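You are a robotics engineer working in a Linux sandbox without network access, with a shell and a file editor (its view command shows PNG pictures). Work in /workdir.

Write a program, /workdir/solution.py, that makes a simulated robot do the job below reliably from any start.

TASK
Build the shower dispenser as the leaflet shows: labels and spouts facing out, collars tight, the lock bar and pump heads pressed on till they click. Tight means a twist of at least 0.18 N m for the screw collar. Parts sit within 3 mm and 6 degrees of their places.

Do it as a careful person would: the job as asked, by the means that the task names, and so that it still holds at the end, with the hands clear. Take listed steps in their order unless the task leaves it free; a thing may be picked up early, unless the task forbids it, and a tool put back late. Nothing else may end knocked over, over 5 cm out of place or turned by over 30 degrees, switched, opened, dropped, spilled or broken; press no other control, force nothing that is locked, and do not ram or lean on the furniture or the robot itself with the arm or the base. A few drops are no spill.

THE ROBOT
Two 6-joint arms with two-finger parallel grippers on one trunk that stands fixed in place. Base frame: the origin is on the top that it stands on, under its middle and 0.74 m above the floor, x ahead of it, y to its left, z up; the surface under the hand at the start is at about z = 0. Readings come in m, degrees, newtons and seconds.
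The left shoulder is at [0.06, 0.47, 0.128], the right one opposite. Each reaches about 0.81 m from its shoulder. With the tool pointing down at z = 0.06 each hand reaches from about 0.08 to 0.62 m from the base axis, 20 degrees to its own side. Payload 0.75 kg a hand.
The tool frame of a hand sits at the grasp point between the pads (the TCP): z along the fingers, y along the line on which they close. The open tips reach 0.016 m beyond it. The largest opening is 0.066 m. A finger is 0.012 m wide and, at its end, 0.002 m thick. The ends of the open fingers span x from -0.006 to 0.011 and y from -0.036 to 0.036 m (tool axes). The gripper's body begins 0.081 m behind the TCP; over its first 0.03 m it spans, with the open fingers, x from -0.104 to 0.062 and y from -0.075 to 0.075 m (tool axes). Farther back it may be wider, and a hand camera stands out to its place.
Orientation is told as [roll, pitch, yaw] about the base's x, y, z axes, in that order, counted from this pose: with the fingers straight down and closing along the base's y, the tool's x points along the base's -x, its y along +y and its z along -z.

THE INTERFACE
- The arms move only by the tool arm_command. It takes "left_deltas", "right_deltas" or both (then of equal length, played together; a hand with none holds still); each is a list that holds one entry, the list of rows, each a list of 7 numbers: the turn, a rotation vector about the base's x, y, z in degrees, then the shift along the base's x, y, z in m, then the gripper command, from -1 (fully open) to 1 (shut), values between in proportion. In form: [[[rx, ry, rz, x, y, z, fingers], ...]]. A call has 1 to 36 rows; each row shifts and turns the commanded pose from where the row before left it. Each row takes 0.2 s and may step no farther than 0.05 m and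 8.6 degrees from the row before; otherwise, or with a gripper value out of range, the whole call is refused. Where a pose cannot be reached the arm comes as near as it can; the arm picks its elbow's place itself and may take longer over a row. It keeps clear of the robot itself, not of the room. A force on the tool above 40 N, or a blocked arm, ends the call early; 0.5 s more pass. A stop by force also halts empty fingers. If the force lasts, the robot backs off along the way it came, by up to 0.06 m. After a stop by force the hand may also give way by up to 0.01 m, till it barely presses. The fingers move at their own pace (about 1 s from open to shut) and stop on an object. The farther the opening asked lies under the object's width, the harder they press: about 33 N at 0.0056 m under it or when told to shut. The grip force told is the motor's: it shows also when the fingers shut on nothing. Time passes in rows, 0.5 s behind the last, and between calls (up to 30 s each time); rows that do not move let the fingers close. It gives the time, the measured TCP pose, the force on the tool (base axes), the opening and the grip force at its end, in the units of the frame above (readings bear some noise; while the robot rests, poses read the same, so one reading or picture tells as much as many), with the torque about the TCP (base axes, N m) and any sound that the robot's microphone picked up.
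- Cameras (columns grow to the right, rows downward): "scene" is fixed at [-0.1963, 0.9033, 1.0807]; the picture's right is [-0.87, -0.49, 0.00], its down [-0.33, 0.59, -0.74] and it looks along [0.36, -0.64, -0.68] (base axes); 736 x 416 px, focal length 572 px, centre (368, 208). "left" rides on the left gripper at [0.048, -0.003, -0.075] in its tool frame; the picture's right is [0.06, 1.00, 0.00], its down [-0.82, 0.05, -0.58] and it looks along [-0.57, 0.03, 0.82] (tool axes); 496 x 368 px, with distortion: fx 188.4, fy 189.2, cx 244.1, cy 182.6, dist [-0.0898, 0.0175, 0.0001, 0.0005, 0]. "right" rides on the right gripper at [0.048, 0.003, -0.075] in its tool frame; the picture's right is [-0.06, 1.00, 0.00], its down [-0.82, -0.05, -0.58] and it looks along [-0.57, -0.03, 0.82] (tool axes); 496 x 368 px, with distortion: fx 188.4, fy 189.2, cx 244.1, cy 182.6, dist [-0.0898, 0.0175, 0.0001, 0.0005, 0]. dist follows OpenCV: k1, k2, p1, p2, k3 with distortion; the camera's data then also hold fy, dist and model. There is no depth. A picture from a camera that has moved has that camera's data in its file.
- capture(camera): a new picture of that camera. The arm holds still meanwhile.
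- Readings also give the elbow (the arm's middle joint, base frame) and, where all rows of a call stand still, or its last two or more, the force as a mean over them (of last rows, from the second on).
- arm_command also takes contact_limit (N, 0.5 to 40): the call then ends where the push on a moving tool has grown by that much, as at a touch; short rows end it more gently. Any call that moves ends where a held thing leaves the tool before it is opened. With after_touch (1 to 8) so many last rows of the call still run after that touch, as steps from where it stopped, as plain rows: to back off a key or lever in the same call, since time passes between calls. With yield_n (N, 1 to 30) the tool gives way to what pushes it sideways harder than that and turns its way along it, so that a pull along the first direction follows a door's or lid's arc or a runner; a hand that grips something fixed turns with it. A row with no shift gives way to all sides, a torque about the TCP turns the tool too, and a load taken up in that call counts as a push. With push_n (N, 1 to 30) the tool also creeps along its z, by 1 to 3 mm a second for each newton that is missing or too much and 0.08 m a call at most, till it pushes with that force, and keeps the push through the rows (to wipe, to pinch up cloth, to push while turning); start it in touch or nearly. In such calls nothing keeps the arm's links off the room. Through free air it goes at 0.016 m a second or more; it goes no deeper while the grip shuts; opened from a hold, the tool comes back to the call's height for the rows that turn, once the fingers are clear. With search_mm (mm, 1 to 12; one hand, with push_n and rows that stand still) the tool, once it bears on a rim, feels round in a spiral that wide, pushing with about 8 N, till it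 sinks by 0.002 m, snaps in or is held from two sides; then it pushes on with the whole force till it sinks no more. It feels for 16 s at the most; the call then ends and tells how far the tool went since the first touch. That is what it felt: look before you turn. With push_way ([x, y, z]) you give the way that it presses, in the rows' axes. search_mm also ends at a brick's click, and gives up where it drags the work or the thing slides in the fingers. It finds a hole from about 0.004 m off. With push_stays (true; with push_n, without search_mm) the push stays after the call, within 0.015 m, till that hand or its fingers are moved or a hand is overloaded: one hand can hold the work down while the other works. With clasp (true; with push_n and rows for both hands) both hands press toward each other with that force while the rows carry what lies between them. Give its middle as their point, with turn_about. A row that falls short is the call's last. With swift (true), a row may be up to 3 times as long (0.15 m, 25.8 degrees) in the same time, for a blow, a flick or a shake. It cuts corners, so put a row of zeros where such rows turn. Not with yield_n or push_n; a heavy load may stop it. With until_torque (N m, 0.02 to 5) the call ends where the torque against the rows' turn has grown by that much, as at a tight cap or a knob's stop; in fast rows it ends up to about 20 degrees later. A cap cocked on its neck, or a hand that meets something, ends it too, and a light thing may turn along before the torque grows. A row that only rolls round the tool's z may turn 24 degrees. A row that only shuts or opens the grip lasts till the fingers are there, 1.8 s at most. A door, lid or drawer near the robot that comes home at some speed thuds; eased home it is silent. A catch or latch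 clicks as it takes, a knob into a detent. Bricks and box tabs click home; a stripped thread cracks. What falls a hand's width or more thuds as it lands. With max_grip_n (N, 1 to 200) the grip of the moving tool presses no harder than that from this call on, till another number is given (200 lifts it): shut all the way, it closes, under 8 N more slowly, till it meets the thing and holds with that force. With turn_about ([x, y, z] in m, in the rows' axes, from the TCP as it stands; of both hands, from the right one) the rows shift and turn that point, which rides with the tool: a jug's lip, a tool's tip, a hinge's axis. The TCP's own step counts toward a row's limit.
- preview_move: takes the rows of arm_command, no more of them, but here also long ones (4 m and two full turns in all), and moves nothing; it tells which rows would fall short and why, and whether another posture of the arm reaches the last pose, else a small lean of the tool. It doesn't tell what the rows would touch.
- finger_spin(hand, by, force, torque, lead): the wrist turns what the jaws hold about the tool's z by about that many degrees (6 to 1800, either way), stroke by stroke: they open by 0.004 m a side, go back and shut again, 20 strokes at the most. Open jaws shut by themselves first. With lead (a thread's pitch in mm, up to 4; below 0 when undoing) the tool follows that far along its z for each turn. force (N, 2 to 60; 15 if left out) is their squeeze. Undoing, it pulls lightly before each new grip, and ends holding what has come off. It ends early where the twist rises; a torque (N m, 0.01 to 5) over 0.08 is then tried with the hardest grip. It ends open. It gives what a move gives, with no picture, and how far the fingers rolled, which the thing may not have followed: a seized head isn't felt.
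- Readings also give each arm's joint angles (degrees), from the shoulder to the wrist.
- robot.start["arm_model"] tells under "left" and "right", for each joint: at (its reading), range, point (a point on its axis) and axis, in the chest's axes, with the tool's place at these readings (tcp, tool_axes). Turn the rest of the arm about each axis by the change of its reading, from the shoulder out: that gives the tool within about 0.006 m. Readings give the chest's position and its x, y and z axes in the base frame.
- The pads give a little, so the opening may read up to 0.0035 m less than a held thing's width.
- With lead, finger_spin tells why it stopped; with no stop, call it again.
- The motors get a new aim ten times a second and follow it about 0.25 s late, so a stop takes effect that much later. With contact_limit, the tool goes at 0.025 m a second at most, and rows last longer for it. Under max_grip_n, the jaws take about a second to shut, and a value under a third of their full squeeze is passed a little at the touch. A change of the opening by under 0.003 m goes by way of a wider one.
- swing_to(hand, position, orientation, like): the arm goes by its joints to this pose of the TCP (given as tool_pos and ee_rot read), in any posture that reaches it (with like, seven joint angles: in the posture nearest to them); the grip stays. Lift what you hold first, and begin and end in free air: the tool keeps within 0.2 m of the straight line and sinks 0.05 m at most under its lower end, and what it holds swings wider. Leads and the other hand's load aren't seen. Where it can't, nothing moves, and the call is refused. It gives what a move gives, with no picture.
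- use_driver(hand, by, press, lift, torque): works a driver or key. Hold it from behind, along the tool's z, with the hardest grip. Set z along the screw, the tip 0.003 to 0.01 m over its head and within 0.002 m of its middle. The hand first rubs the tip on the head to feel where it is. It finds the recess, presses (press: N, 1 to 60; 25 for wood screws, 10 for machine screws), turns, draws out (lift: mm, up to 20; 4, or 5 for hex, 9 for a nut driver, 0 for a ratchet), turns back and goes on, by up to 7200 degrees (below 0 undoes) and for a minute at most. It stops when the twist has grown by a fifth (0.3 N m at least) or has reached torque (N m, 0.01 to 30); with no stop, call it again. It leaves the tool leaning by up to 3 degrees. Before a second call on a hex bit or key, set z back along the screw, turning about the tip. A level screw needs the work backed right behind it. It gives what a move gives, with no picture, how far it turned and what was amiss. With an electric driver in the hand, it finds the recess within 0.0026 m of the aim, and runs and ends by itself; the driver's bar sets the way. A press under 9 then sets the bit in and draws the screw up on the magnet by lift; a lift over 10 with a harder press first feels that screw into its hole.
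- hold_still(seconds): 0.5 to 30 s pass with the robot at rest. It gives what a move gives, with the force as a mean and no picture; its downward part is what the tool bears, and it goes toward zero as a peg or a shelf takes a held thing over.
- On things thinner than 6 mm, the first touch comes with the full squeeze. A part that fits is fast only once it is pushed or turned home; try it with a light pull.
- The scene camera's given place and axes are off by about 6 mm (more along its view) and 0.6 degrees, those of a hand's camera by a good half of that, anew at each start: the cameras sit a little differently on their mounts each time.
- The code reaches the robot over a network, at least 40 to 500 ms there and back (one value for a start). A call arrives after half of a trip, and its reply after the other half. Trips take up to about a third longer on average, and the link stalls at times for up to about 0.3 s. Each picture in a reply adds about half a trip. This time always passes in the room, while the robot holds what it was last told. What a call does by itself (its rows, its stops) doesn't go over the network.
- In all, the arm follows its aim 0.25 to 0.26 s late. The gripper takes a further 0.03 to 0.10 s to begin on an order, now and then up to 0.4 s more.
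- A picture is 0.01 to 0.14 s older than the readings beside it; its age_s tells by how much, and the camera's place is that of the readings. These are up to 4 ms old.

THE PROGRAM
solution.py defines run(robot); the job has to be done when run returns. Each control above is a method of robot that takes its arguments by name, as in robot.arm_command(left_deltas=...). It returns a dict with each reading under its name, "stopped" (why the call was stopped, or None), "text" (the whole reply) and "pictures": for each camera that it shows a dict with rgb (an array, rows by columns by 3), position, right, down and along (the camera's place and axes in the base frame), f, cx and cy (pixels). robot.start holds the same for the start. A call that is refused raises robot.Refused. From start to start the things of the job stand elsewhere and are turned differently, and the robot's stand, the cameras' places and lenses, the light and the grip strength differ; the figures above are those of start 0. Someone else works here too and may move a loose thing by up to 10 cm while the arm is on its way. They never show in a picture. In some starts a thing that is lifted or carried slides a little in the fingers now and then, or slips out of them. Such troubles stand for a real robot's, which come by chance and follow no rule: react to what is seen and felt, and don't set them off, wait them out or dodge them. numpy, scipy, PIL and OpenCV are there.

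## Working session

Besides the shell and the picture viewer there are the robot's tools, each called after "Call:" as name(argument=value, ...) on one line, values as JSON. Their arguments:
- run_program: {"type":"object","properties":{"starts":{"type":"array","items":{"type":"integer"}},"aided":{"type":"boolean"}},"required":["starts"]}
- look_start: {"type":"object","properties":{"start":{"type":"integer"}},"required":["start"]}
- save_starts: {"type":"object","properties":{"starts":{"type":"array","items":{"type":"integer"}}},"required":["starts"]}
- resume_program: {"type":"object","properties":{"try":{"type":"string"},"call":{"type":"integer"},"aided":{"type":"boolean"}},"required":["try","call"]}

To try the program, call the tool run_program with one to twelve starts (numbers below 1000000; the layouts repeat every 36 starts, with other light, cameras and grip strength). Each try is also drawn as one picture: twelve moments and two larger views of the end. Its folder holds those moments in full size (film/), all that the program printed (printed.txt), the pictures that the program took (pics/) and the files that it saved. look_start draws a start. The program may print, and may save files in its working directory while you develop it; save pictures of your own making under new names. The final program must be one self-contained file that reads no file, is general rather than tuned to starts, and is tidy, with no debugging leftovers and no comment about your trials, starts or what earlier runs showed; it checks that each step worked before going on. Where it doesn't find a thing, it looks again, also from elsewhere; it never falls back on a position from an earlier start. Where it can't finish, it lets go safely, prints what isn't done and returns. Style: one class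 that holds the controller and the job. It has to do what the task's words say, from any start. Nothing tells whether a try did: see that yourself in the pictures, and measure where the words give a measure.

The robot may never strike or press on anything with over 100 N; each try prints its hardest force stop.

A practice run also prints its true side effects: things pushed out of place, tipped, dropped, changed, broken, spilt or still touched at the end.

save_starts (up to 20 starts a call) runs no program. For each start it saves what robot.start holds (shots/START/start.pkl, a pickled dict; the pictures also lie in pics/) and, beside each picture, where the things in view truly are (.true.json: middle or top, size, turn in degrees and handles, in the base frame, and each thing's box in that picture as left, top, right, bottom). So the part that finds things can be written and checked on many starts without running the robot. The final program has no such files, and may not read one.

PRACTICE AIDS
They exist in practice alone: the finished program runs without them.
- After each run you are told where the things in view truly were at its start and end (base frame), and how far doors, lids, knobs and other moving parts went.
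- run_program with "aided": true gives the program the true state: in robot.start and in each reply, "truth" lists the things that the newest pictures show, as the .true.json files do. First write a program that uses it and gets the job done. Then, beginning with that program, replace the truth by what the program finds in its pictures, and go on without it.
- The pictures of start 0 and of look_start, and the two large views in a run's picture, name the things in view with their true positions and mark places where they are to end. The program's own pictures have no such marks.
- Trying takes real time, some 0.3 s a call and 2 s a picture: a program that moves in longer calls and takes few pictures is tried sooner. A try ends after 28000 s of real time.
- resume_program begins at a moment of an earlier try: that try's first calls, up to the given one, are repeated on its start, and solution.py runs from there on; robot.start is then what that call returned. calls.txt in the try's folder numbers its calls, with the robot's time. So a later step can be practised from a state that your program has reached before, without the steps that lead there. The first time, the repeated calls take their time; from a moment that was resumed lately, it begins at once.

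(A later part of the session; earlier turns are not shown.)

```bash
cd /workdir && ls . src dev runs && wc -l src/*.py dev/*.py && cat src/a_geo.py src/b_shape.py
```

```text
.:
dev
pics
runs
shots
solution.py
src
start0
v

dev:
ba.py
ba0.py
ba1.py
ba2.py
base.py
cal.py
dbg.py
dim.py
eng.py
ex1.py
ex2.py
ex3.py
ex4.py
ex5.py
ex6.py
ex7.py
ex8.py
f1.py
fd.py
k1.py
kin.py
lib.py
mk.py
mont.py
sh.py
t.py
up.py
v1.py
zoom.py

runs:
002_start1
004_start0
005_start0
006_start35
007_start2
007_start35
008_start1
008_start11
008_start13
008_start17
008_start22
008_start24
008_start3
008_start31
008_start33
008_start4
008_start6
008_start8
009_start3
009_start8
010_start3
011_start13
011_start3
011_start8
012_start3
013_start3
014_start3
015_start3
016_start11
016_start13
016_start3

src:
a_geo.py
b_shape.py
c_vis.py
d_cal.py
e_find.py
f_plan.py
m_ctl.py
n_see.py
o_move.py
   174 src/a_geo.py
   245 src/b_shape.py
   206 src/c_vis.py
   120 src/d_cal.py
    93 src/e_find.py
   157 src/f_plan.py
   167 src/m_ctl.py
   107 src/n_see.py
   147 src/o_move.py
    35 dev/ba.py
    40 dev/ba0.py
    62 dev/ba1.py
    17 dev/ba2.py
    41 dev/base.py
    33 dev/cal.py
    53 dev/dbg.py
    43 dev/dim.py
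    94 dev/eng.py
    19 dev/ex1.py
    22 dev/ex2.py
    19 dev/ex3.py
    35 dev/ex4.py
    30 dev/ex5.py
    13 dev/ex6.py
    29 dev/ex7.py
     8 dev/ex8.py
    33 dev/f1.py
    22 dev/fd.py
    25 dev/k1.py
    16 dev/kin.py
    28 dev/lib.py
     4 dev/mk.py
    11 dev/mont.py
     8 dev/sh.py
     8 dev/t.py
     9 dev/up.py
    16 dev/v1.py
    13 dev/zoom.py
  2202 total
"""Builds the shower dispenser: bottles, dip-tube pumps, collars, lock bar and pump heads.

Lengths are in metres and angles in radians. Poses are 4x4 matrices in the base frame.
"""
from types import SimpleNamespace as Record

import cv2
import numpy as np
from scipy.sparse.csgraph import dijkstra
from scipy.spatial.transform import Rotation

DEG = np.pi / 180
UP = np.array([0.0, 0.0, 1.0])
SIDE = {"left": 1, "right": -1}


# ---------------------------------------------------------------- geometry

def unit(v):
    v = np.asarray(v, float)
    return v / np.maximum(np.linalg.norm(v, axis=-1, keepdims=True), 1e-12)


def turn(axis, angle):
    """Rotation matrices about the x, y or z axis (0, 1, 2)."""
    angle = np.asarray(angle, float)
    i, j = (axis + 1) % 3, (axis + 2) % 3
    out = np.zeros(angle.shape + (3, 3))
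    out[..., axis, axis] = 1
    out[..., i, i] = out[..., j, j] = np.cos(angle)
    out[..., j, i] = np.sin(angle)
    out[..., i, j] = -np.sin(angle)
    return out


def rotation(vector):
    return cv2.Rodrigues(np.asarray(vector, float))[0]


def rotvec(matrix):
    return Rotation.from_matrix(matrix).as_rotvec()


def frame(position=(0, 0, 0), axes=np.eye(3)):
    position, axes = np.asarray(position, float), np.asarray(axes, float)
    out = np.zeros(np.broadcast_shapes(position.shape[:-1], axes.shape[:-2]) + (4, 4))
    out[..., :3, :3], out[..., :3, 3], out[..., 3, 3] = axes, position, 1
    return out


def upright(position, yaw=0.0):
    return frame(position, turn(2, yaw))


def inverse(pose):
    axes = np.swapaxes(pose[..., :3, :3], -1, -2)
    return frame(-(axes @ pose[..., :3, 3:])[..., 0], axes)


def carry(pose, points):
    """Points given in the frame of a pose, in the frame that the pose is given in."""
    return np.asarray(points, float) @ np.swapaxes(pose[..., :3, :3], -1, -2) + (
        pose[:3, 3] if pose.ndim == 2 else pose[..., None, :3, 3])


def nudged(pose, step):
    """A pose turned by step[:3] about its own origin and shifted by step[3:], in base axes."""
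    return frame(pose[:3, 3] + step[3:], rotation(step[:3]) @ pose[:3, :3])


def step_between(start, end):
    return np.r_[rotvec(end[:3, :3] @ start[:3, :3].T), end[:3, 3] - start[:3, 3]]


def shifted(pose, shift):
    return frame(pose[..., :3, 3] + shift, pose[..., :3, :3])


def raised(pose, height):
    return shifted(pose, UP * height)


def yaw_of(pose):
    return np.arctan2(pose[1, 0], pose[0, 0])


def lean_of(pose):
    return np.arccos(np.clip(pose[2, 2], -1, 1))


def wrapped(angle, period=2 * np.pi):
    return (angle + period / 2) % period - period / 2


def apart(a, b):
    """Horizontal distance between two poses."""
    return float(np.linalg.norm(a[:2, 3] - b[:2, 3]))


# -------------------------------------------------------------- kinematics

SHOULDER = {hand: np.array([0.06, 0.47 * side, 0.128]) for hand, side in SIDE.items()}
UPPER_ARM, UPPER_BEND, FOREARM, HAND = 0.30594, 11.31 * DEG, 0.3, 0.2
JOINT_LOW = np.array([-165, -95, 27, -165, 14, -168]) * DEG
JOINT_HIGH = np.array([165, 66, 170, 165, 121, 168]) * DEG
TOOL_DOWN = np.diag([-1.0, 1.0, -1.0])
WRIST_TO_TOOL = turn(1, 90 * DEG)
CAMERA_MOUNT = {
    "left": frame((0.0478, -0.0029, -0.076), rotation(np.array([-28.0, -26.47, 83.63]) * DEG)),
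    "right": frame((0.048, 0.0027, -0.076), rotation(np.array([-26.83, -28.53, 90.22]) * DEG)),
}


def tool_at(position, yaw=0.0, lean=0.0):
    """Tool pose: fingers down, leant about their closing line (camera side down), then turned."""
    return frame(position, turn(2, yaw) @ turn(1, -np.asarray(lean)) @ TOOL_DOWN)


def arm_chain(hand, joints):
    """Elbow, wrist and tool pose for joint angles of shape (..., 6)."""
    heading, shoulder, elbow, twist, bend, roll = np.moveaxis(np.asarray(joints, float), -1, 0)
    base = turn(2, heading)
    elbow_at = SHOULDER[hand] + UPPER_ARM * (base @ turn(1, shoulder + UPPER_BEND))[..., 2]
    forearm = base @ turn(1, shoulder + elbow - 90 * DEG)
    wrist_at = elbow_at + FOREARM * forearm[..., 0]
    axes = forearm @ turn(0, twist) @ turn(1, bend) @ turn(0, roll) @ WRIST_TO_TOOL
    return elbow_at, wrist_at, frame(wrist_at + HAND * axes[..., 2], axes)


def tool_pose(hand, joints):
    return arm_chain(hand, joints)[2]


def joints_for(hand, pose):
    """Joint angles for tool poses; poses beyond reach give a stretched, out-of-range elbow."""
    reach = pose[..., :3, 3] - HAND * pose[..., :3, 2] - SHOULDER[hand]
    heading = np.arctan2(reach[..., 1], reach[..., 0])
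    span = np.linalg.norm(reach, axis=-1)
    at_shoulder = np.arccos(np.clip((UPPER_ARM ** 2 + span ** 2 - FOREARM ** 2) / (2 * UPPER_ARM * span), -1, 1))
    at_elbow = np.arccos(np.clip((UPPER_ARM ** 2 + FOREARM ** 2 - span ** 2) / (2 * UPPER_ARM * FOREARM), -1, 1))
    shoulder = np.arccos(reach[..., 2] / span) - at_shoulder - UPPER_BEND
    elbow = np.pi - at_elbow + UPPER_BEND
    forearm = turn(2, heading) @ turn(1, shoulder + elbow - 90 * DEG)
    wrist = np.swapaxes(forearm, -1, -2) @ pose[..., :3, :3] @ WRIST_TO_TOOL.T
    twist = np.arctan2(wrist[..., 1, 0], -wrist[..., 2, 0])
    bend = np.arccos(np.clip(wrist[..., 0, 0], -1, 1))
    roll = np.arctan2(wrist[..., 0, 1], wrist[..., 0, 2])
    return np.stack([heading, shoulder, elbow, twist, bend, roll], -1)


def joint_margin(joints):
    return np.minimum(joints - JOINT_LOW, JOINT_HIGH - joints).min(-1)


def joint_slack(hand, joints):
    """By how much the joints' aim must lead them before they move down, and before they move up."""
    elbow, wrist, tool = arm_chain(hand, joints)
    load = 0.6 * wrist + 0.4 * tool[..., :3, 3]
    high = np.broadcast_to([0.17, -0.05, -0.05, 0.17, 0.27, 0.15], np.shape(joints))
    low = -np.array(high)
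    low[..., 1] = -3.7 * np.linalg.norm((load - SHOULDER[hand])[..., :2], axis=-1)
    low[..., 2] = -0.25 - 2.7 * np.linalg.norm((load - elbow)[..., :2], axis=-1)
    return low * DEG, high * DEG


def spaced(hand, corners, shift, angle):
    """Joint angles along straight lines between corners, in steps that move the tool no more than this."""
    dense = np.vstack([np.linspace(a, b, 24, endpoint=False) for a, b in zip(corners, corners[1:])] + [corners[-1]])
    poses = tool_pose(hand, dense)
    turns = np.linalg.norm(rotvec(poses[1:, :3, :3] @ np.swapaxes(poses[:-1, :3, :3], 1, 2)), axis=1)
    shifts = np.linalg.norm(np.diff(poses[:, :3, 3], axis=0), axis=1)
    length = np.r_[0, np.cumsum(np.maximum(shifts / shift, turns / angle) + 1e-9)]
    marks = np.linspace(0, length[-1], int(np.ceil(length[-1])) + 1)
    return np.stack([np.interp(marks, length, column) for column in dense.T], -1)


# ------------------------------------------------------------------ shapes
# An edge sample is: point, direction, outward normal, radius of the rod that it is the
# silhouette of, and contrast (1: lighter inside, -1: darker inside, 0: either).
# A solid is: centre, half sizes, and 1 for a cylinder about z or 0 for a box.

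def samples(points, direction, outward, radius, contrast):
    count = len(points)
    return np.c_[points, np.broadcast_to(direction, (count, 3)), np.broadcast_to(outward, (count, 3)),
                 np.broadcast_to(radius, count), np.full(count, contrast)]


def between(a, b, count):
    a, b = np.asarray(a, float), np.asarray(b, float)
    return a + np.multiply.outer((np.arange(count) + 0.5) / count, b - a)


def circle(z, radius, count, x=0.0, y=0.0, arc=(0, 2 * np.pi)):
    angle = between(*arc, count)
    return np.c_[x + radius * np.cos(angle), y + radius * np.sin(angle), np.full(count, z)]


def lattice(xs, ys, zs):
    return np.stack(np.meshgrid(xs, ys, zs, indexing="ij"), -1).reshape(-1, 3).astype(float)


def line(a, b, count, outward=(0, 0, 0), contrast=0):
    return samples(between(a, b, count), unit(np.subtract(b, a)), outward, 0, contrast)


def ring(z, radius, count, contrast=0, x=0.0, y=0.0, arc=(0, 2 * np.pi)):
    outward = circle(0, 1, count, arc=arc)
    return samples(circle(z, radius, count, x, y, arc), np.cross(UP, outward), outward, 0, contrast)


def rod(a, b, radius, count, contrast=0):
    return np.vstack([samples(between(a, b, count), unit(np.subtract(b, a)), (0, 0, 0), side * radius, contrast)
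                      for side in (-1, 1)])


def rectangle(x, y, z, along_x, along_y, contrast=0, shift=0.0):
    return np.vstack(
        [line((-x, shift + k * y, z), (x, shift + k * y, z), along_x, (0, k, 0), contrast) for k in (-1, 1)]
        + [line((k * x, shift - y, z), (k * x, shift + y, z), along_y, (k, 0, 0), contrast) for k in (-1, 1)])


def block(half_x, half_y, bottom, top, x=0.0, y=0.0):
    return [x, y, (bottom + top) / 2, half_x, half_y, (top - bottom) / 2, 0]


def cylinder(radius, bottom, top, x=0.0, y=0.0):
    return [x, y, (bottom + top) / 2, radius, radius, (top - bottom) / 2, 1]


def shape(edges, solids, probes=(), core=None, period=0.0, yaws=1, cell=0.005, places=400):
    """probes: (points, colour, weight) that a search tests, at so many yaws, on a grid of this cell;
    core: probes that hold at any yaw, and pick so many places; period: the span of the yaws."""
    solids = np.array(solids, float).reshape(-1, 7)
    hulls = [solid[:3] + solid[3:6] * (np.r_[circle(-1, 1.08, 8), circle(1, 1.08, 8)] if solid[6]
                                       else lattice([-1, 1], [-1, 1], [-1, 1])) for solid in solids]
    return Record(edges=np.vstack([np.zeros((0, 11)), *edges]), solids=solids, hulls=hulls, probes=probes, core=core,
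                  period=period, yaws=yaws, cell=cell, places=places)


BAY_PITCH, POST_Y, POST_TOP, PIN_TOP, CRADLE_FLOOR, CRADLE_RIM = 0.068, 0.12, 0.1335, 0.149, 0.007, 0.045


def cradle_shape():
    edges = [rectangle(0.0396, 0.1347, 0.007, 8, 24)]
    solids = [block(0.0396, 0.1347, 0, 0.007)]
    for k in (-1, 1):
        edges += [line((k * 0.0307, -0.1, CRADLE_RIM), (k * 0.0307, 0.1, CRADLE_RIM), 20, (k, 0, 0), 1),
                  line((k * 0.0272, -0.1, CRADLE_RIM), (k * 0.0272, 0.1, CRADLE_RIM), 20, (-k, 0, 0), 1),
                  line((-0.025, k * 0.0951, CRADLE_RIM), (0.025, k * 0.0951, CRADLE_RIM), 8, (0, -k, 0), 1),
                  rectangle(0.025, 0.0069, CRADLE_RIM, 8, 0, 1, k * 0.034),
                  line((-0.0116, k * 0.1566, 0.0036), (0.0116, k * 0.1566, 0.0036), 4, (0, k, 0)),
                  rectangle(0.0116, 0.009, 0.0036, 0, 3, 0, k * 0.147),
                  rod((0, k * POST_Y, 0.05), (0, k * POST_Y, POST_TOP), 0.0069, 10),
                  ring(POST_TOP, 0.0069, 10, 1, y=k * POST_Y),
                  rod((0, k * POST_Y, 0.1355), (0, k * POST_Y, 0.146), 0.003, 3)]
        solids += [block(0.00175, 0.1026, 0, CRADLE_RIM, x=k * 0.02895),
                   block(0.0307, 0.00375, 0, CRADLE_RIM, y=k * 0.09885),
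                   block(0.0307, 0.0069, 0, CRADLE_RIM, y=k * 0.034),
                   cylinder(0.0069, 0, POST_TOP, y=k * POST_Y), cylinder(0.003, POST_TOP, PIN_TOP, y=k * POST_Y)]
    probes = [(lattice([-0.03, 0, 0.03], np.linspace(-0.125, 0.125, 7), [0.007]), "plain", 1),
              (np.r_[lattice([-0.058, 0.058], np.linspace(-0.13, 0.13, 7), [0.007]),
                     lattice([-0.028, 0.028], [-0.15, 0.15], [0.007])], "table", 1)]
    return shape(edges, solids, probes, [(circle(0.007, 0.015, 3), "plain", 1)], np.pi, 45, 0.006, 1500)


BOTTLE_TOP, BOTTLE_HALF, NECK_RADIUS = 0.141, 0.0248, 0.0128
RACK_TOP, RACK_PITCH, TUBE_END, PUMP_TOP = 0.136, 0.06, -0.125, 0.04
COLLAR_RADIUS, COLLAR_TOP, HEAD_TOP, BAR_THICKNESS, REST_TOP = 0.0172, 0.0185, 0.021, 0.006, 0.014


def bottle_shape(colour):
    """Origin: the middle of its foot. The label is on its -x face."""
    inner = BOTTLE_HALF - 0.005
    edges = [rod((x, y, 0.01), (x, y, 0.118), 0.005, 10) for x in (-inner, inner) for y in (-inner, inner)]
    edges += [ring(BOTTLE_TOP, 0.0102, 16, -1), rod((0, 0, 0.127), (0, 0, 0.139), NECK_RADIUS, 2)]
    for k in (-1, 1):
        edges += [line((-inner, k * BOTTLE_HALF, z), (inner, k * BOTTLE_HALF, z), 5, (0, k, 0)) for z in (0.0027, 0.1217)]
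        edges += [line((k * BOTTLE_HALF, -inner, z), (k * BOTTLE_HALF, inner, z), 5, (k, 0, 0)) for z in (0.0027, 0.1217)]
    solids = [block(BOTTLE_HALF, inner, 0.0027, 0.1217), block(inner, BOTTLE_HALF, 0.0027, 0.1217),
              block(0.0232, 0.0232, 0, 0.1235), cylinder(NECK_RADIUS, 0.12, BOTTLE_TOP - 0.001)]
    corners = [-0.02, 0.02]
    probes = [(lattice(corners, corners, [0.12]), colour, 2), (lattice(corners, corners, [0.02, 0.07]), colour, 1),
              (circle(0.135, 0.008, 3), colour, 0.5), (circle(0.125, 0.048, 8), "not " + colour, 1)]
    return shape(edges, solids, probes, [(circle(0.12, 0.018, 5), colour, 2), (lattice([0], [0], [0.02, 0.07]), colour, 1)], np.pi / 2, 6)


def pump_shape():
    """Origin: the underside of its flange."""
    edges = [ring(0.003, 0.0132, 20, 1), rod((0, 0, 0.005), (0, 0, 0.021), 0.0068, 4), ring(0.0215, 0.0062, 8),
             rod((0, 0, 0.025), (0, 0, 0.039), 0.0039, 4), rod((0, 0, -0.045), (0, 0, -0.12), 0.0025, 8, 1)]
    solids = [cylinder(0.0132, 0, 0.003), cylinder(0.0068, 0, 0.0215), cylinder(0.0039, 0, PUMP_TOP),
              cylinder(0.008, -0.03, 0), cylinder(0.0025, TUBE_END, 0)]
    probes = [(np.r_[circle(0.003, 0.009, 6), between((0, 0, 0.01), (0, 0, 0.04), 3)], "pale", 1),
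              (circle(0.003, 0.02, 8), "not pale", 1)]
    return shape(edges, solids, probes, probes, cell=0.003, places=3000)


def rack_shape():
    edges = [rectangle(0.02, 0.095, RACK_TOP, 4, 16)]
    edges += [line((x, y, 0.005), (x, y, 0.13), 6) for x in (-0.02, 0.02) for y in (-0.095, 0.095)]
    solids = [block(0.02, 0.095, RACK_TOP - 0.008, RACK_TOP)] + [block(0.02, 0.00475, 0, RACK_TOP, y=y) for y in (-0.09025, 0.09025)]
    probes = [(lattice([-0.014, 0.014], [-0.088, -0.03, 0.03, 0.088], [RACK_TOP]), "wood", 2),
              (lattice([-0.012, 0.012], [-0.09, 0.09], [0.02, 0.07]), "wood", 1),
              (lattice([-0.04, 0.04], [-0.06, 0, 0.06], [RACK_TOP]), "not wood", 1)]
    return shape(edges, solids, probes, [(circle(RACK_TOP, 0.018, 6), "wood", 1), (circle(RACK_TOP, 0.006, 3), "pale", 1)], np.pi, 45, 0.004, 400)


def collar_shape():
    edges = [ring(COLLAR_TOP - 0.0007, COLLAR_RADIUS, 20, -1), ring(0.002, COLLAR_RADIUS, 20, -1),
             rod((0, 0, 0.003), (0, 0, 0.017), COLLAR_RADIUS, 3, -1)]
    probes = [(circle(0.014, 0.0125, 8), "dark", 1), (circle(0.009, 0.028, 12), "not dark", 1)]
    return shape(edges, [cylinder(COLLAR_RADIUS, 0.002, COLLAR_TOP - 0.0007)], probes, probes, cell=0.004, places=6000)


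def head_shape():
    """Origin: the middle of its underside. The spout points along -x."""
    edges = [ring(0.0185, 0.0126, 20, 1, arc=(-2.75, 2.75)), rod((0, 0, 0.002), (0, 0, 0.015), 0.0106, 3, 1),
             ring(0.001, 0.0106, 14, 1), rod((-0.014, 0, 0.018), (-0.036, 0, 0.018), 0.0034, 7, 1),
             line((-0.0374, -0.002, 0.018), (-0.0374, 0.002, 0.018), 2, (-1, 0, 0), 1)]
    solids = [cylinder(0.0106, 0, 0.018), cylinder(0.0126, 0.0165, 0.0185), cylinder(0.01, 0.018, HEAD_TOP),
              block(0.0135, 0.0027, 0.0155, 0.0205, x=-0.0235)]
    probes = [(np.r_[circle(0.018, 0.007, 6), [(0, 0, 0.006)]], "pale", 1),
              (between((-0.016, 0, 0.018), (-0.036, 0, 0.018), 4), "pale", 0.6),
              (np.r_[circle(0.012, 0.023, 8, arc=(-2.4, 2.4)), lattice([-0.03], [-0.012, 0.012], [0.018])], "table", 1)]
    return shape(edges, solids, probes, [(circle(0.018, 0.007, 4), "pale", 1), (circle(0.012, 0.023, 6), "table", 1)], 2 * np.pi, 24, 0.004, 800)


def bar_shape():
    """Origin: the middle of its underside."""
    edges = [rectangle(0.027, 0.132, z, 5, 20) for z in (0.0005, BAR_THICKNESS)]
    edges += [ring(z, 0.0195, 16, y=k * BAY_PITCH) for k in (-1, 0, 1) for z in (BAR_THICKNESS,)]
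    edges += [ring(BAR_THICKNESS, 0.0038, 6, y=k * POST_Y) for k in (-1, 1)]
    solids = [block(0.00375, 0.132, 0, BAR_THICKNESS, x=k * 0.02325) for k in (-1, 1)]
    solids += [block(0.027, half, 0, BAR_THICKNESS, y=k * y) for k in (-1, 1) for half, y in ((0.0145, 0.034), (0.0143, 0.1018))]
    probes = [(np.r_[lattice([-0.018, 0.018], [-0.122, -0.1, -0.034, 0.034, 0.1, 0.122], [0.005]),
                     lattice([-0.023, 0.023], [-0.068, 0, 0.068], [0.005])], "plain", 1),
              (np.r_[lattice([-0.04, 0.04], np.linspace(-0.12, 0.12, 5), [0.003]),
                     lattice([-0.015, 0.015], [-0.146, 0.146], [0.003])], "not plain", 0.8),
              (lattice([-0.008, 0.008], [-0.068, 0, 0.068], [0.005]), "not plain", 0.4)]
    return shape(edges, solids, probes, [(circle(0.005, 0.023, 8), "plain", 1), (circle(0.005, 0.008, 4), "not plain", 1)], np.pi, 60, 0.004, 500)


def rest_shape():
    """The low wooden trestle on the table."""
    edges = [rectangle(0.0055, 0.09, 0.01, 0, 10)] + [rectangle(0.035, 0.004, REST_TOP, 6, 1, 0, y) for y in (-0.098, 0.098)]
    solids = [block(0.0055, 0.1, 0, 0.01)] + [block(0.035, 0.004, 0, REST_TOP, y=y) for y in (-0.098, 0.098)]
    probes = [(lattice([0], np.linspace(-0.09, 0.09, 7), [0.008]), "wood", 1),
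              (lattice([-0.028, -0.015, 0.015, 0.028], [-0.098, 0.098], [0.01]), "wood", 1),
              (lattice([-0.022, 0.022], [-0.12, -0.07, 0, 0.07, 0.12], [0.008]), "not wood", 1)]
    return shape(edges, solids, probes, [(circle(0.008, 0, 1), "wood", 1)], np.pi, 45, 0.004, 300)


def leaflet_shape():
    """A tent card that faces along -x."""
    foot, top, half = np.array([-0.0964, 0, 0.005]), np.array([0.053, 0, 0.262]), np.array([0, 0.21, 0])
    edges = [line(foot - half, foot + half, 30, (-1, 0, 0), 1), line(top - half, top + half, 10, (1, 0, 1), 1)]
    edges += [line(foot + k * half, top + k * half, 20, (0, k, 0), 1) for k in (-1, 1)]
    solids = [block((0.096 - x) / 2, 0.21, 0, z, x=(0.096 + x) / 2)
              for (x, _, _), (_, _, z) in zip(between(foot, top, 8) - (0.004, 0, 0), between(foot, top, 8) + 0.012 * UP)]
    face = between(foot, top, 12)
    probes = [(shifted(frame(face[[0, 3, 7]])[:, None], between(-1.1 * half, 1.1 * half, 5))[..., :3, 3].reshape(-1, 3), "pale", 1),
              (lattice([-0.12], np.linspace(-0.2, 0.2, 7), [0]), "table", 1),
              (np.r_[face[:2] + 1.12 * half, face[:2] - 1.12 * half], "table", 0.7)]
    return shape(edges, solids, probes, [(circle(0.15, 0.03, 4), "pale", 1), (circle(0, 0.14, 4), "table", 0.5)], 75 * DEG, 15, 0.012, 2000)


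def finger_shape(opening):
    """The outlines of the two fingers as their camera sees them, in the tool frame."""
    edges = []
    for k in (-1, 1):
        at = np.array([0, k * opening / 2, 0]) + FINGER_OUTLINE * (1, k, 1)
        edges += [line(at[0], at[1], 14, (0, 0, 1), -1), line(at[2], at[3], 14, (0, -k, 0), -1)]
    return shape(edges, [])


FINGER_OUTLINE = np.array([(7.5, 1.0, 17.4), (16.2, 17.0, -23.2), (-0.8, -0.5, 15.4), (-16.8, 3.8, -31.6)]) / 1000
FINGER_PARTS = [np.array(corners) / 1000 for corners in (
    [(7.5, 0, 17.4), (-0.8, -0.5, 15.4), (7.5, 1.5, 17.4), (-0.8, 1.5, 15.4),
     (19, 4.8, -38), (19, 23, -38), (-23.7, 5.7, -52), (-23.7, 23, -52)],
    [(24, 5, -42), (24, 24, -42), (-23.7, 5.7, -52), (-23.7, 24, -52),
     (21, 6, -73), (21, 24, -73), (-18, 6, -73), (-18, 24, -73)])]


# ------------------------------------------------------------------ solids

def gather(things):
    """The solids of some things, with the poses that take base points into each one's frame."""
    poses = [thing.pose @ frame(thing.shape.solids[:, :3]) for thing in things]
    solids = np.vstack([np.zeros((0, 7))] + [thing.shape.solids for thing in things])
    return Record(into=inverse(np.concatenate([np.zeros((0, 4, 4))] + poses)),
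                  half=solids[:, None, 3:6], round=solids[:, None, 6] > 0)


def distance_to(solids, points):
    """Signed distance from each point to the nearest solid."""
    local = carry(solids.into, points)
    over = np.abs(local) - solids.half
    radial = np.hypot(local[..., 0], local[..., 1]) - solids.half[..., 0]
    over[..., 0] = np.where(solids.round, radial, over[..., 0])
    over[..., 1] = np.where(solids.round, -1, over[..., 1])
    outside = np.maximum(over, 0)
    gap = np.sqrt(np.einsum("snk,snk->sn", outside, outside))
    gap += np.minimum(np.maximum(np.maximum(over[..., 0], over[..., 1]), over[..., 2]), 0)
    return gap.min(0, initial=1.0)


def hidden_by(solids, eye, points, skin=0.0004):
    """Which points a solid hides from the eye."""
    start = carry(solids.into, eye[None])
    way = carry(solids.into, points) - start
    way[np.abs(way) < 1e-9] = 1e-9
    half = solids.half - skin
    a, b = (-half - start) / way, (half - start) / way
    enter, leave = np.minimum(a, b).max(-1), np.maximum(a, b).min(-1)
    square, mixed = (way[..., :2] ** 2).sum(-1), (way[..., :2] * start[..., :2]).sum(-1)
    root = np.sqrt(np.maximum(mixed ** 2 - square * ((start[..., :2] ** 2).sum(-1) - half[..., 0] ** 2), 0))
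    enter = np.where(solids.round, np.maximum(enter, (-mixed - root) / square), enter)
    leave = np.where(solids.round, np.minimum(leave, (-mixed + root) / square), leave)
    return ((enter < leave) & (enter < 1) & (leave > 0)).any(0)
```

```bash
cd /workdir && cat src/m_ctl.py src/n_see.py
```

```text
# ------------------------------------------------------ controller and job

PARKED = {hand: joints_for(hand, tool_at((0.3, 0.5 * side, 0.27), -90 * DEG * side)) for hand, side in SIDE.items()}
SURVEY = [(0.3, 0.5, 0.235, -90, 0), (0.3, 0.34, 0.235, -90, 0), (0.28, 0.18, 0.235, -90, 0), (0.27, 0.03, 0.235, -90, 0),
          (0.25, -0.04, 0.235, -85, 22), (0.2, 0.05, 0.27, -150, -15), (0.3, 0.1, 0.235, -170, 0), (0.2, 0.3, 0.235, -170, 0),
          (0.17, 0.22, 0.235, -20, 0), (0.27, 0.05, 0.235, 0, 0), (0.33, 0.1, 0.27, 0, 25), (0.42, 0.2, 0.235, 0, 10),
          (0.42, 0.45, 0.235, 0, 10), (0.22, 0.62, 0.25, 140, 0)]
INVENTORY = {"leaflet": 1, "rack": 1, "pump": 3, "rest": 1, "orange": 1, "green": 1, "white": 1, "bar": 1, "collar": 3, "head": 3}
BAYS = {"orange": BAY_PITCH, "white": 0.0, "green": -BAY_PITCH}
RELAY_COST = 3.0


class Setback(Exception):
    """A step did not work as planned."""


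class DispenserBuilder:
    """Drives the two arms and builds the dispenser."""

    def __init__(self, robot):
        self.robot = robot
        self.arms = {hand: Record(hand=hand, offsets=np.zeros(6), mount=CAMERA_MOUNT[hand], foot=np.eye(4), table=None,
                                  lead=np.zeros(6), asked=OPEN, held=None) for hand in SIDE}
        self.things, self.views, self.random = [], [], np.random.default_rng(0)
        if "left_tool_pos" in robot.start:
            self.note(robot.start)

    # -- readings

    def note(self, reading):
        """Takes in a reply's readings. Gives why the call was stopped, if it was."""
        self.reading = reading
        for hand, arm in self.arms.items():
            axes = Rotation.from_euler("xyz", reading[hand + "_ee_rot"], degrees=True).as_matrix() @ TOOL_DOWN
            arm.joints = joints_for(hand, frame(reading[hand + "_tool_pos"], axes))
            arm.opening, arm.force = reading[hand + "_opening"], np.array(reading[hand + "_force"])
        return reading.get("stopped")

    def tool(self, arm):
        return true_tool(arm, arm.joints)

    def picture(self, arm):
        shot = self.robot.capture(camera=arm.hand)["pictures"][arm.hand]
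        left, _, right = np.linalg.svd(np.c_[shot["right"], shot["down"], shot["along"]])
        told = frame(shot["position"], left @ right) @ inverse(CAMERA_MOUNT[arm.hand])
        view = Record(hand=arm.hand, image=shot["rgb"].astype(np.float32), joints=joints_for(arm.hand, told),
                      opening=arm.opening, dist=np.array(shot["dist"]), focal=np.array([shot["f"], shot["fy"]]),
                      centre=np.array([shot["cx"], shot["cy"]]))
        settle_view(view, arm)
        if arm.table is not None:
            view.colours = colour_maps(view.image, arm.table)
        return view

    # -- motion

    def swing_to_park(self, arm):
        """Parks an arm by an absolute command, so that its aim is known from then on."""
        pose = tool_pose(arm.hand, PARKED[arm.hand])
        self.note(self.robot.swing_to(hand=arm.hand, position=pose[:3, 3].tolist(), orientation=[0, 0, -90 * SIDE[arm.hand]]))
        arm.lead = PARKED[arm.hand] - arm.joints

    def follow(self, arm, path, **options):
        """Runs the joints through a path, a row for each entry, leading them by their slack."""
        path = np.vstack([arm.joints, path])
        low, high = joint_slack(arm.hand, path)
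        leads = [arm.lead]
        for step, below, above in zip(np.diff(path, axis=0), low[1:], high[1:]):
            leads.append(np.where(step > 0.03 * DEG, above, np.where(step < -0.03 * DEG, below, np.clip(leads[-1], below, above))))
        return self.aim(arm, np.vstack([path[0] + leads[1], path[1:] + leads[1:]]), **options)

    def aim(self, arm, aims, **options):
        """Sends the joints' aim through some values, a row for each, and keeps track of its lead."""
        aims = np.vstack([arm.joints + arm.lead, aims])
        poses = tool_pose(arm.hand, np.vstack([aims[0]] + [spaced(arm.hand, pair, 0.047, 8.3 * DEG)[1:] for pair in zip(aims, aims[1:])]))
        stopped = self.send(arm, [step_between(a, b) for a, b in zip(poses, poses[1:])] + [np.zeros(6)], **options)
        arm.lead = np.zeros(6) if stopped else aims[-1] - arm.joints
        return stopped

    def send(self, arm, steps, **options):
        """Sends steps of the commanded pose, with the fingers at the opening last asked for."""
        rows = [[*(step[:3] / DEG).tolist(), *step[3:].tolist(), float(np.clip(1 - 2 * arm.asked / OPEN, -1, 1))]
                for step in steps]
        for first in range(0, len(rows), 36):
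            stopped = self.note(self.robot.arm_command(**{arm.hand + "_deltas": [rows[first:first + 36]]}, **options))
            if stopped:
                return stopped
        return None

    def glide(self, arm, pose, pace=0.012, **options):
        """Moves the tool straight to a pose, so many metres in each row."""
        start = self.tool(arm)
        step = step_between(start, pose)
        rows = int(np.ceil(max(np.linalg.norm(step[3:]) / pace, np.linalg.norm(step[:3]) / (5 * DEG), 1)))
        poses = np.array([nudged(start, step * (k + 1) / rows) for k in range(rows)])
        return self.follow(arm, motor_joints(arm, poses), **options)

    def correct(self, arm, pose, point=PINCH):
        """Takes one careful step toward a pose, judged at a point of the tool."""
        now = self.tool(arm) @ frame(point)
        error = step_between(now, pose @ frame(point))
        sinking = abs(error[5]) > 0.0018
        weights = 1 / np.array([DEG, DEG, DEG, 0.0002, 0.0002, 0.0003 if sinking else 0.001])
        damping = 1 / (np.array([1, 3, 3, 1.5, 3, 3] if sinking else [1, 0.25, 0.3, 1.5, 1, 3]) * DEG)
        slope = weights[:, None] * np.array([step_between(now, true_tool(arm, arm.joints + 1e-5 * one) @ frame(point)) / 1e-5
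                                             for one in np.eye(6)]).T
        change = np.linalg.solve(slope.T @ slope + np.diag(damping ** 2), slope.T @ (error * weights * [0.7, 0.7, 0.7, 0.7, 0.7, 1]))
        low, high = joint_slack(arm.hand, arm.joints)
        slack = np.where(change > 0, np.maximum(high - arm.lead, 0), np.minimum(low - arm.lead, 0))
        change += slack * (0.5 * ramp(np.abs(change), 0.03 * DEG, 0.1 * DEG) + 0.4 * ramp(np.abs(change), 0.2 * DEG, 0.6 * DEG))
        return self.aim(arm, arm.joints + arm.lead + np.outer([0.5, 1], change))

    def miss(self, arm, pose, point=PINCH):
        """How far a point of the tool is from where a pose would put it: sideways, and above it."""
        error = carry(self.tool(arm), point) - carry(pose, point)
        return np.linalg.norm(error[:2]), error[2]

    def settle(self, arm, pose, point=PINCH, within=0.0006, tries=6):
        for _ in range(tries):
            aside, above = self.miss(arm, pose, point)
            if aside < within and abs(above) < 0.002:
                return
            self.correct(arm, pose, point)

    def lower(self, arm, pose, point=PINCH, stride=0.004):
        """Steers down to a pose in short strides till it is there or held up. Gives the height left."""
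        stalls = 0
        while stalls < 2:
            above = self.miss(arm, pose, point)[1]
            if above < 0.0008 or self.correct(arm, raised(pose, max(above - stride, min(above - 0.002, 0))), point):
                break
            stalls = stalls + 1 if above - self.miss(arm, pose, point)[1] < 0.0006 else 0
        return self.miss(arm, pose, point)[1]

    def set_fingers(self, arm, opening):
        arm.asked = opening
        self.send(arm, [np.zeros(6)])

    def obstacles(self, but=None):
        return FIXTURES + [thing for thing in self.things if thing is not but]

    def balls(self, arm):
        """The hand, with what it holds."""
        if arm.held is None:
            return hand_balls(max(arm.opening, arm.asked))
        balls = PARTS[arm.held.kind].balls
        return np.vstack([hand_balls(arm.opening), np.c_[carry(arm.hold, balls[:, :3]), balls[:, 3]]])

    def sweep(self, arm, corners, pace=0.036):
        """Goes from corner to corner through joint space."""
        for corner in corners:
            if self.follow(arm, spaced(arm.hand, [arm.joints, corner], pace, pace / 0.036 * 7 * DEG)[1:]):
                raise Setback(f"the {arm.hand} arm was stopped on its way")

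    def travel(self, arm, joints):
        """Goes round all known things to some joint angles; the other arm makes room first."""
        for other in self.arms.values():
            if other is not arm and np.abs(other.joints - PARKED[other.hand]).max() > 10 * DEG:
                self.travel_alone(other, PARKED[other.hand])
        self.travel_alone(arm, joints)

    def travel_alone(self, arm, joints):
        corners = plan_path(arm, joints, self.balls(arm), self.obstacles(arm.held), self.random)
        if corners is None:
            raise Setback(f"the {arm.hand} arm finds no free way")
        self.sweep(arm, corners[1:], 0.036 if arm.held is None else 0.026)

    # -- seeing

    def survey(self):
        """Looks over the table with both hands, calibrates the arms and finds the things."""
        for arm in self.arms.values():
            self.swing_to_park(arm)
        for arm in self.arms.values():
            side, views = SIDE[arm.hand], []
            for x, y, z, yaw, lean in SURVEY:
                self.sweep(arm, [joints_for(arm.hand, tool_at((x, y * side, z), yaw * side * DEG, lean * DEG))])
                views.append(self.picture(arm))
            self.sweep(arm, [PARKED[arm.hand]])
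            arm.table = np.median([table_colour(view.image) for view in views], 0)
            arm.fingers = sight_fingers(views[:7]) or sight_fingers(views)
            if arm.fingers is None:
                raise Setback(f"the {arm.hand} camera does not show its fingers")
            arm.mount, arm.lens = inverse(arm.fingers.seen), views[0]
            for view in views:
                view.colours = colour_maps(view.image, arm.table)
                settle_view(view, arm)
            self.views += views
        self.cradle = calibrate_on_cradle(self.arms, self.views)[0]
        if self.cradle is None:
            raise Setback("the cradle was not found")
        self.add(self.cradle)
        for kind, count in INVENTORY.items():
            self.collect(kind, count, self.views)

    def add(self, thing, seat=None):
        thing.seat, thing.done, thing.faced = seat, False, False
        self.things.append(thing)

    def every(self, *kinds):
        return [thing for thing in self.things if thing.kind in kinds]

    def collect(self, kind, count, views):
        """Adds what the pictures show of the things of a kind that are still missing."""
        missing = count - len(self.every(kind))
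        if missing and kind == "pump":
            for rack in self.every("rack"):
                x, y = rack.pose[:2, 3]
                for pump in find(kind, views, [thing for thing in self.things if thing is not rack], missing,
                                 (x - 0.1, x + 0.1, y - 0.1, y + 0.1), RACK_TOP):
                    self.add(pump, rack)
        elif missing:
            for thing in find(kind, views, self.things, missing):
                self.add(thing)

    def look(self, arm):
        """Takes a picture and keeps it among the recent ones."""
        view = self.picture(arm)
        if arm.held is None:
            self.views = self.views[-34:] + [view]
        return view

    def look_at(self, points, normals=(0, 0, 0), distance=0.2):
        """Pictures some points from the best place that a free hand can reach."""
        normals = np.broadcast_to(normals, points.shape)
        options = [(arm, *choose_look(arm, arm.lens, points, normals, self.obstacles(), hand_balls(OPEN), distance, self.random))
                   for arm in self.arms.values() if arm.held is None]
        arm, joints, worth = max(options, key=lambda option: option[2])
        if worth == 0:
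            raise Setback("no hand can look there")
        arm.asked = OPEN
        self.travel(arm, joints)
        return self.look(arm)

    def face(self, bottle):
        """Finds a bottle's label, by further looks if need be, and turns its frame to suit."""
        for _ in range(4):
            scores = label_scores(bottle, self.views, self.things)
            marks, faces = label_marks(bottle)
            if label_face(scores) is not None:
                bottle.pose, bottle.faced = faces[label_face(scores)], True
                return
            unsure = np.flatnonzero(~(scores < 0.35)) if not (scores < 0.35).all() else range(4)
            self.look_at(np.vstack([np.vstack(marks[k])[::9] for k in unsure]),
                         np.vstack([np.tile(-faces[k, :3, 0], (len(np.vstack(marks[k])[::9]), 1)) for k in unsure]))
        raise Setback(f"the {bottle.kind} bottle's label was not found")

    def sight(self, thing, view, held=None):
        """Where one picture puts a thing, going from the thing that it sits on."""
        others = [other for other in self.things if other is not thing]
        pose, slack = thing.pose, on_table(0.004, 5 * DEG, 0.3 * DEG, 0.0008)
        if thing.kind in ("cradle", "rack"):
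            slack = on_table(0.002, 0.4 * DEG, 0.3 * DEG, 0.0015)
        elif thing.seat is not None:
            under = self.sight(thing.seat, view)
            if under.match > 0.5 and under.seen > 15:
                pose = under.pose @ inverse(thing.seat.pose) @ pose
            slack = on_table(0.002, 3 * DEG, 0.7 * DEG, 0.0006)
        elif thing.kind == "bar":
            slack = on_table(0.004, 3 * DEG, 2 * DEG, 0.002)
        return fit_pose(Record(shape=thing.shape, pose=pose), [view], slack, others, (9, 6, 4, 3, 2, 1.5, 1.5))

    def sight_held(self, arm, view):
        """Fits the held thing in a picture of the hand's own camera, and notes how it is held."""
        thing, axes = arm.held, view.tool[:3, :3]
        thing.pose = view.tool @ arm.hold
        lever = np.kron(np.eye(2), axes)
        lever[3:, :3] = np.cross(axes.T, thing.pose[:3, 3] - carry(view.tool, PINCH)).T
        slack = lever @ np.diag(np.array([1 * DEG, 3 * DEG, 2 * DEG, 0.002, 0.0007, 0.0015]) ** 2) @ lever.T
        fit = fit_pose(thing, [view], slack, reaches=(10, 7, 5, 3.5, 2.5, 2, 1.5))
        if fit.match > 0.45:
            thing.pose, arm.hold = fit.pose, inverse(view.tool) @ fit.pose
        return fit
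```

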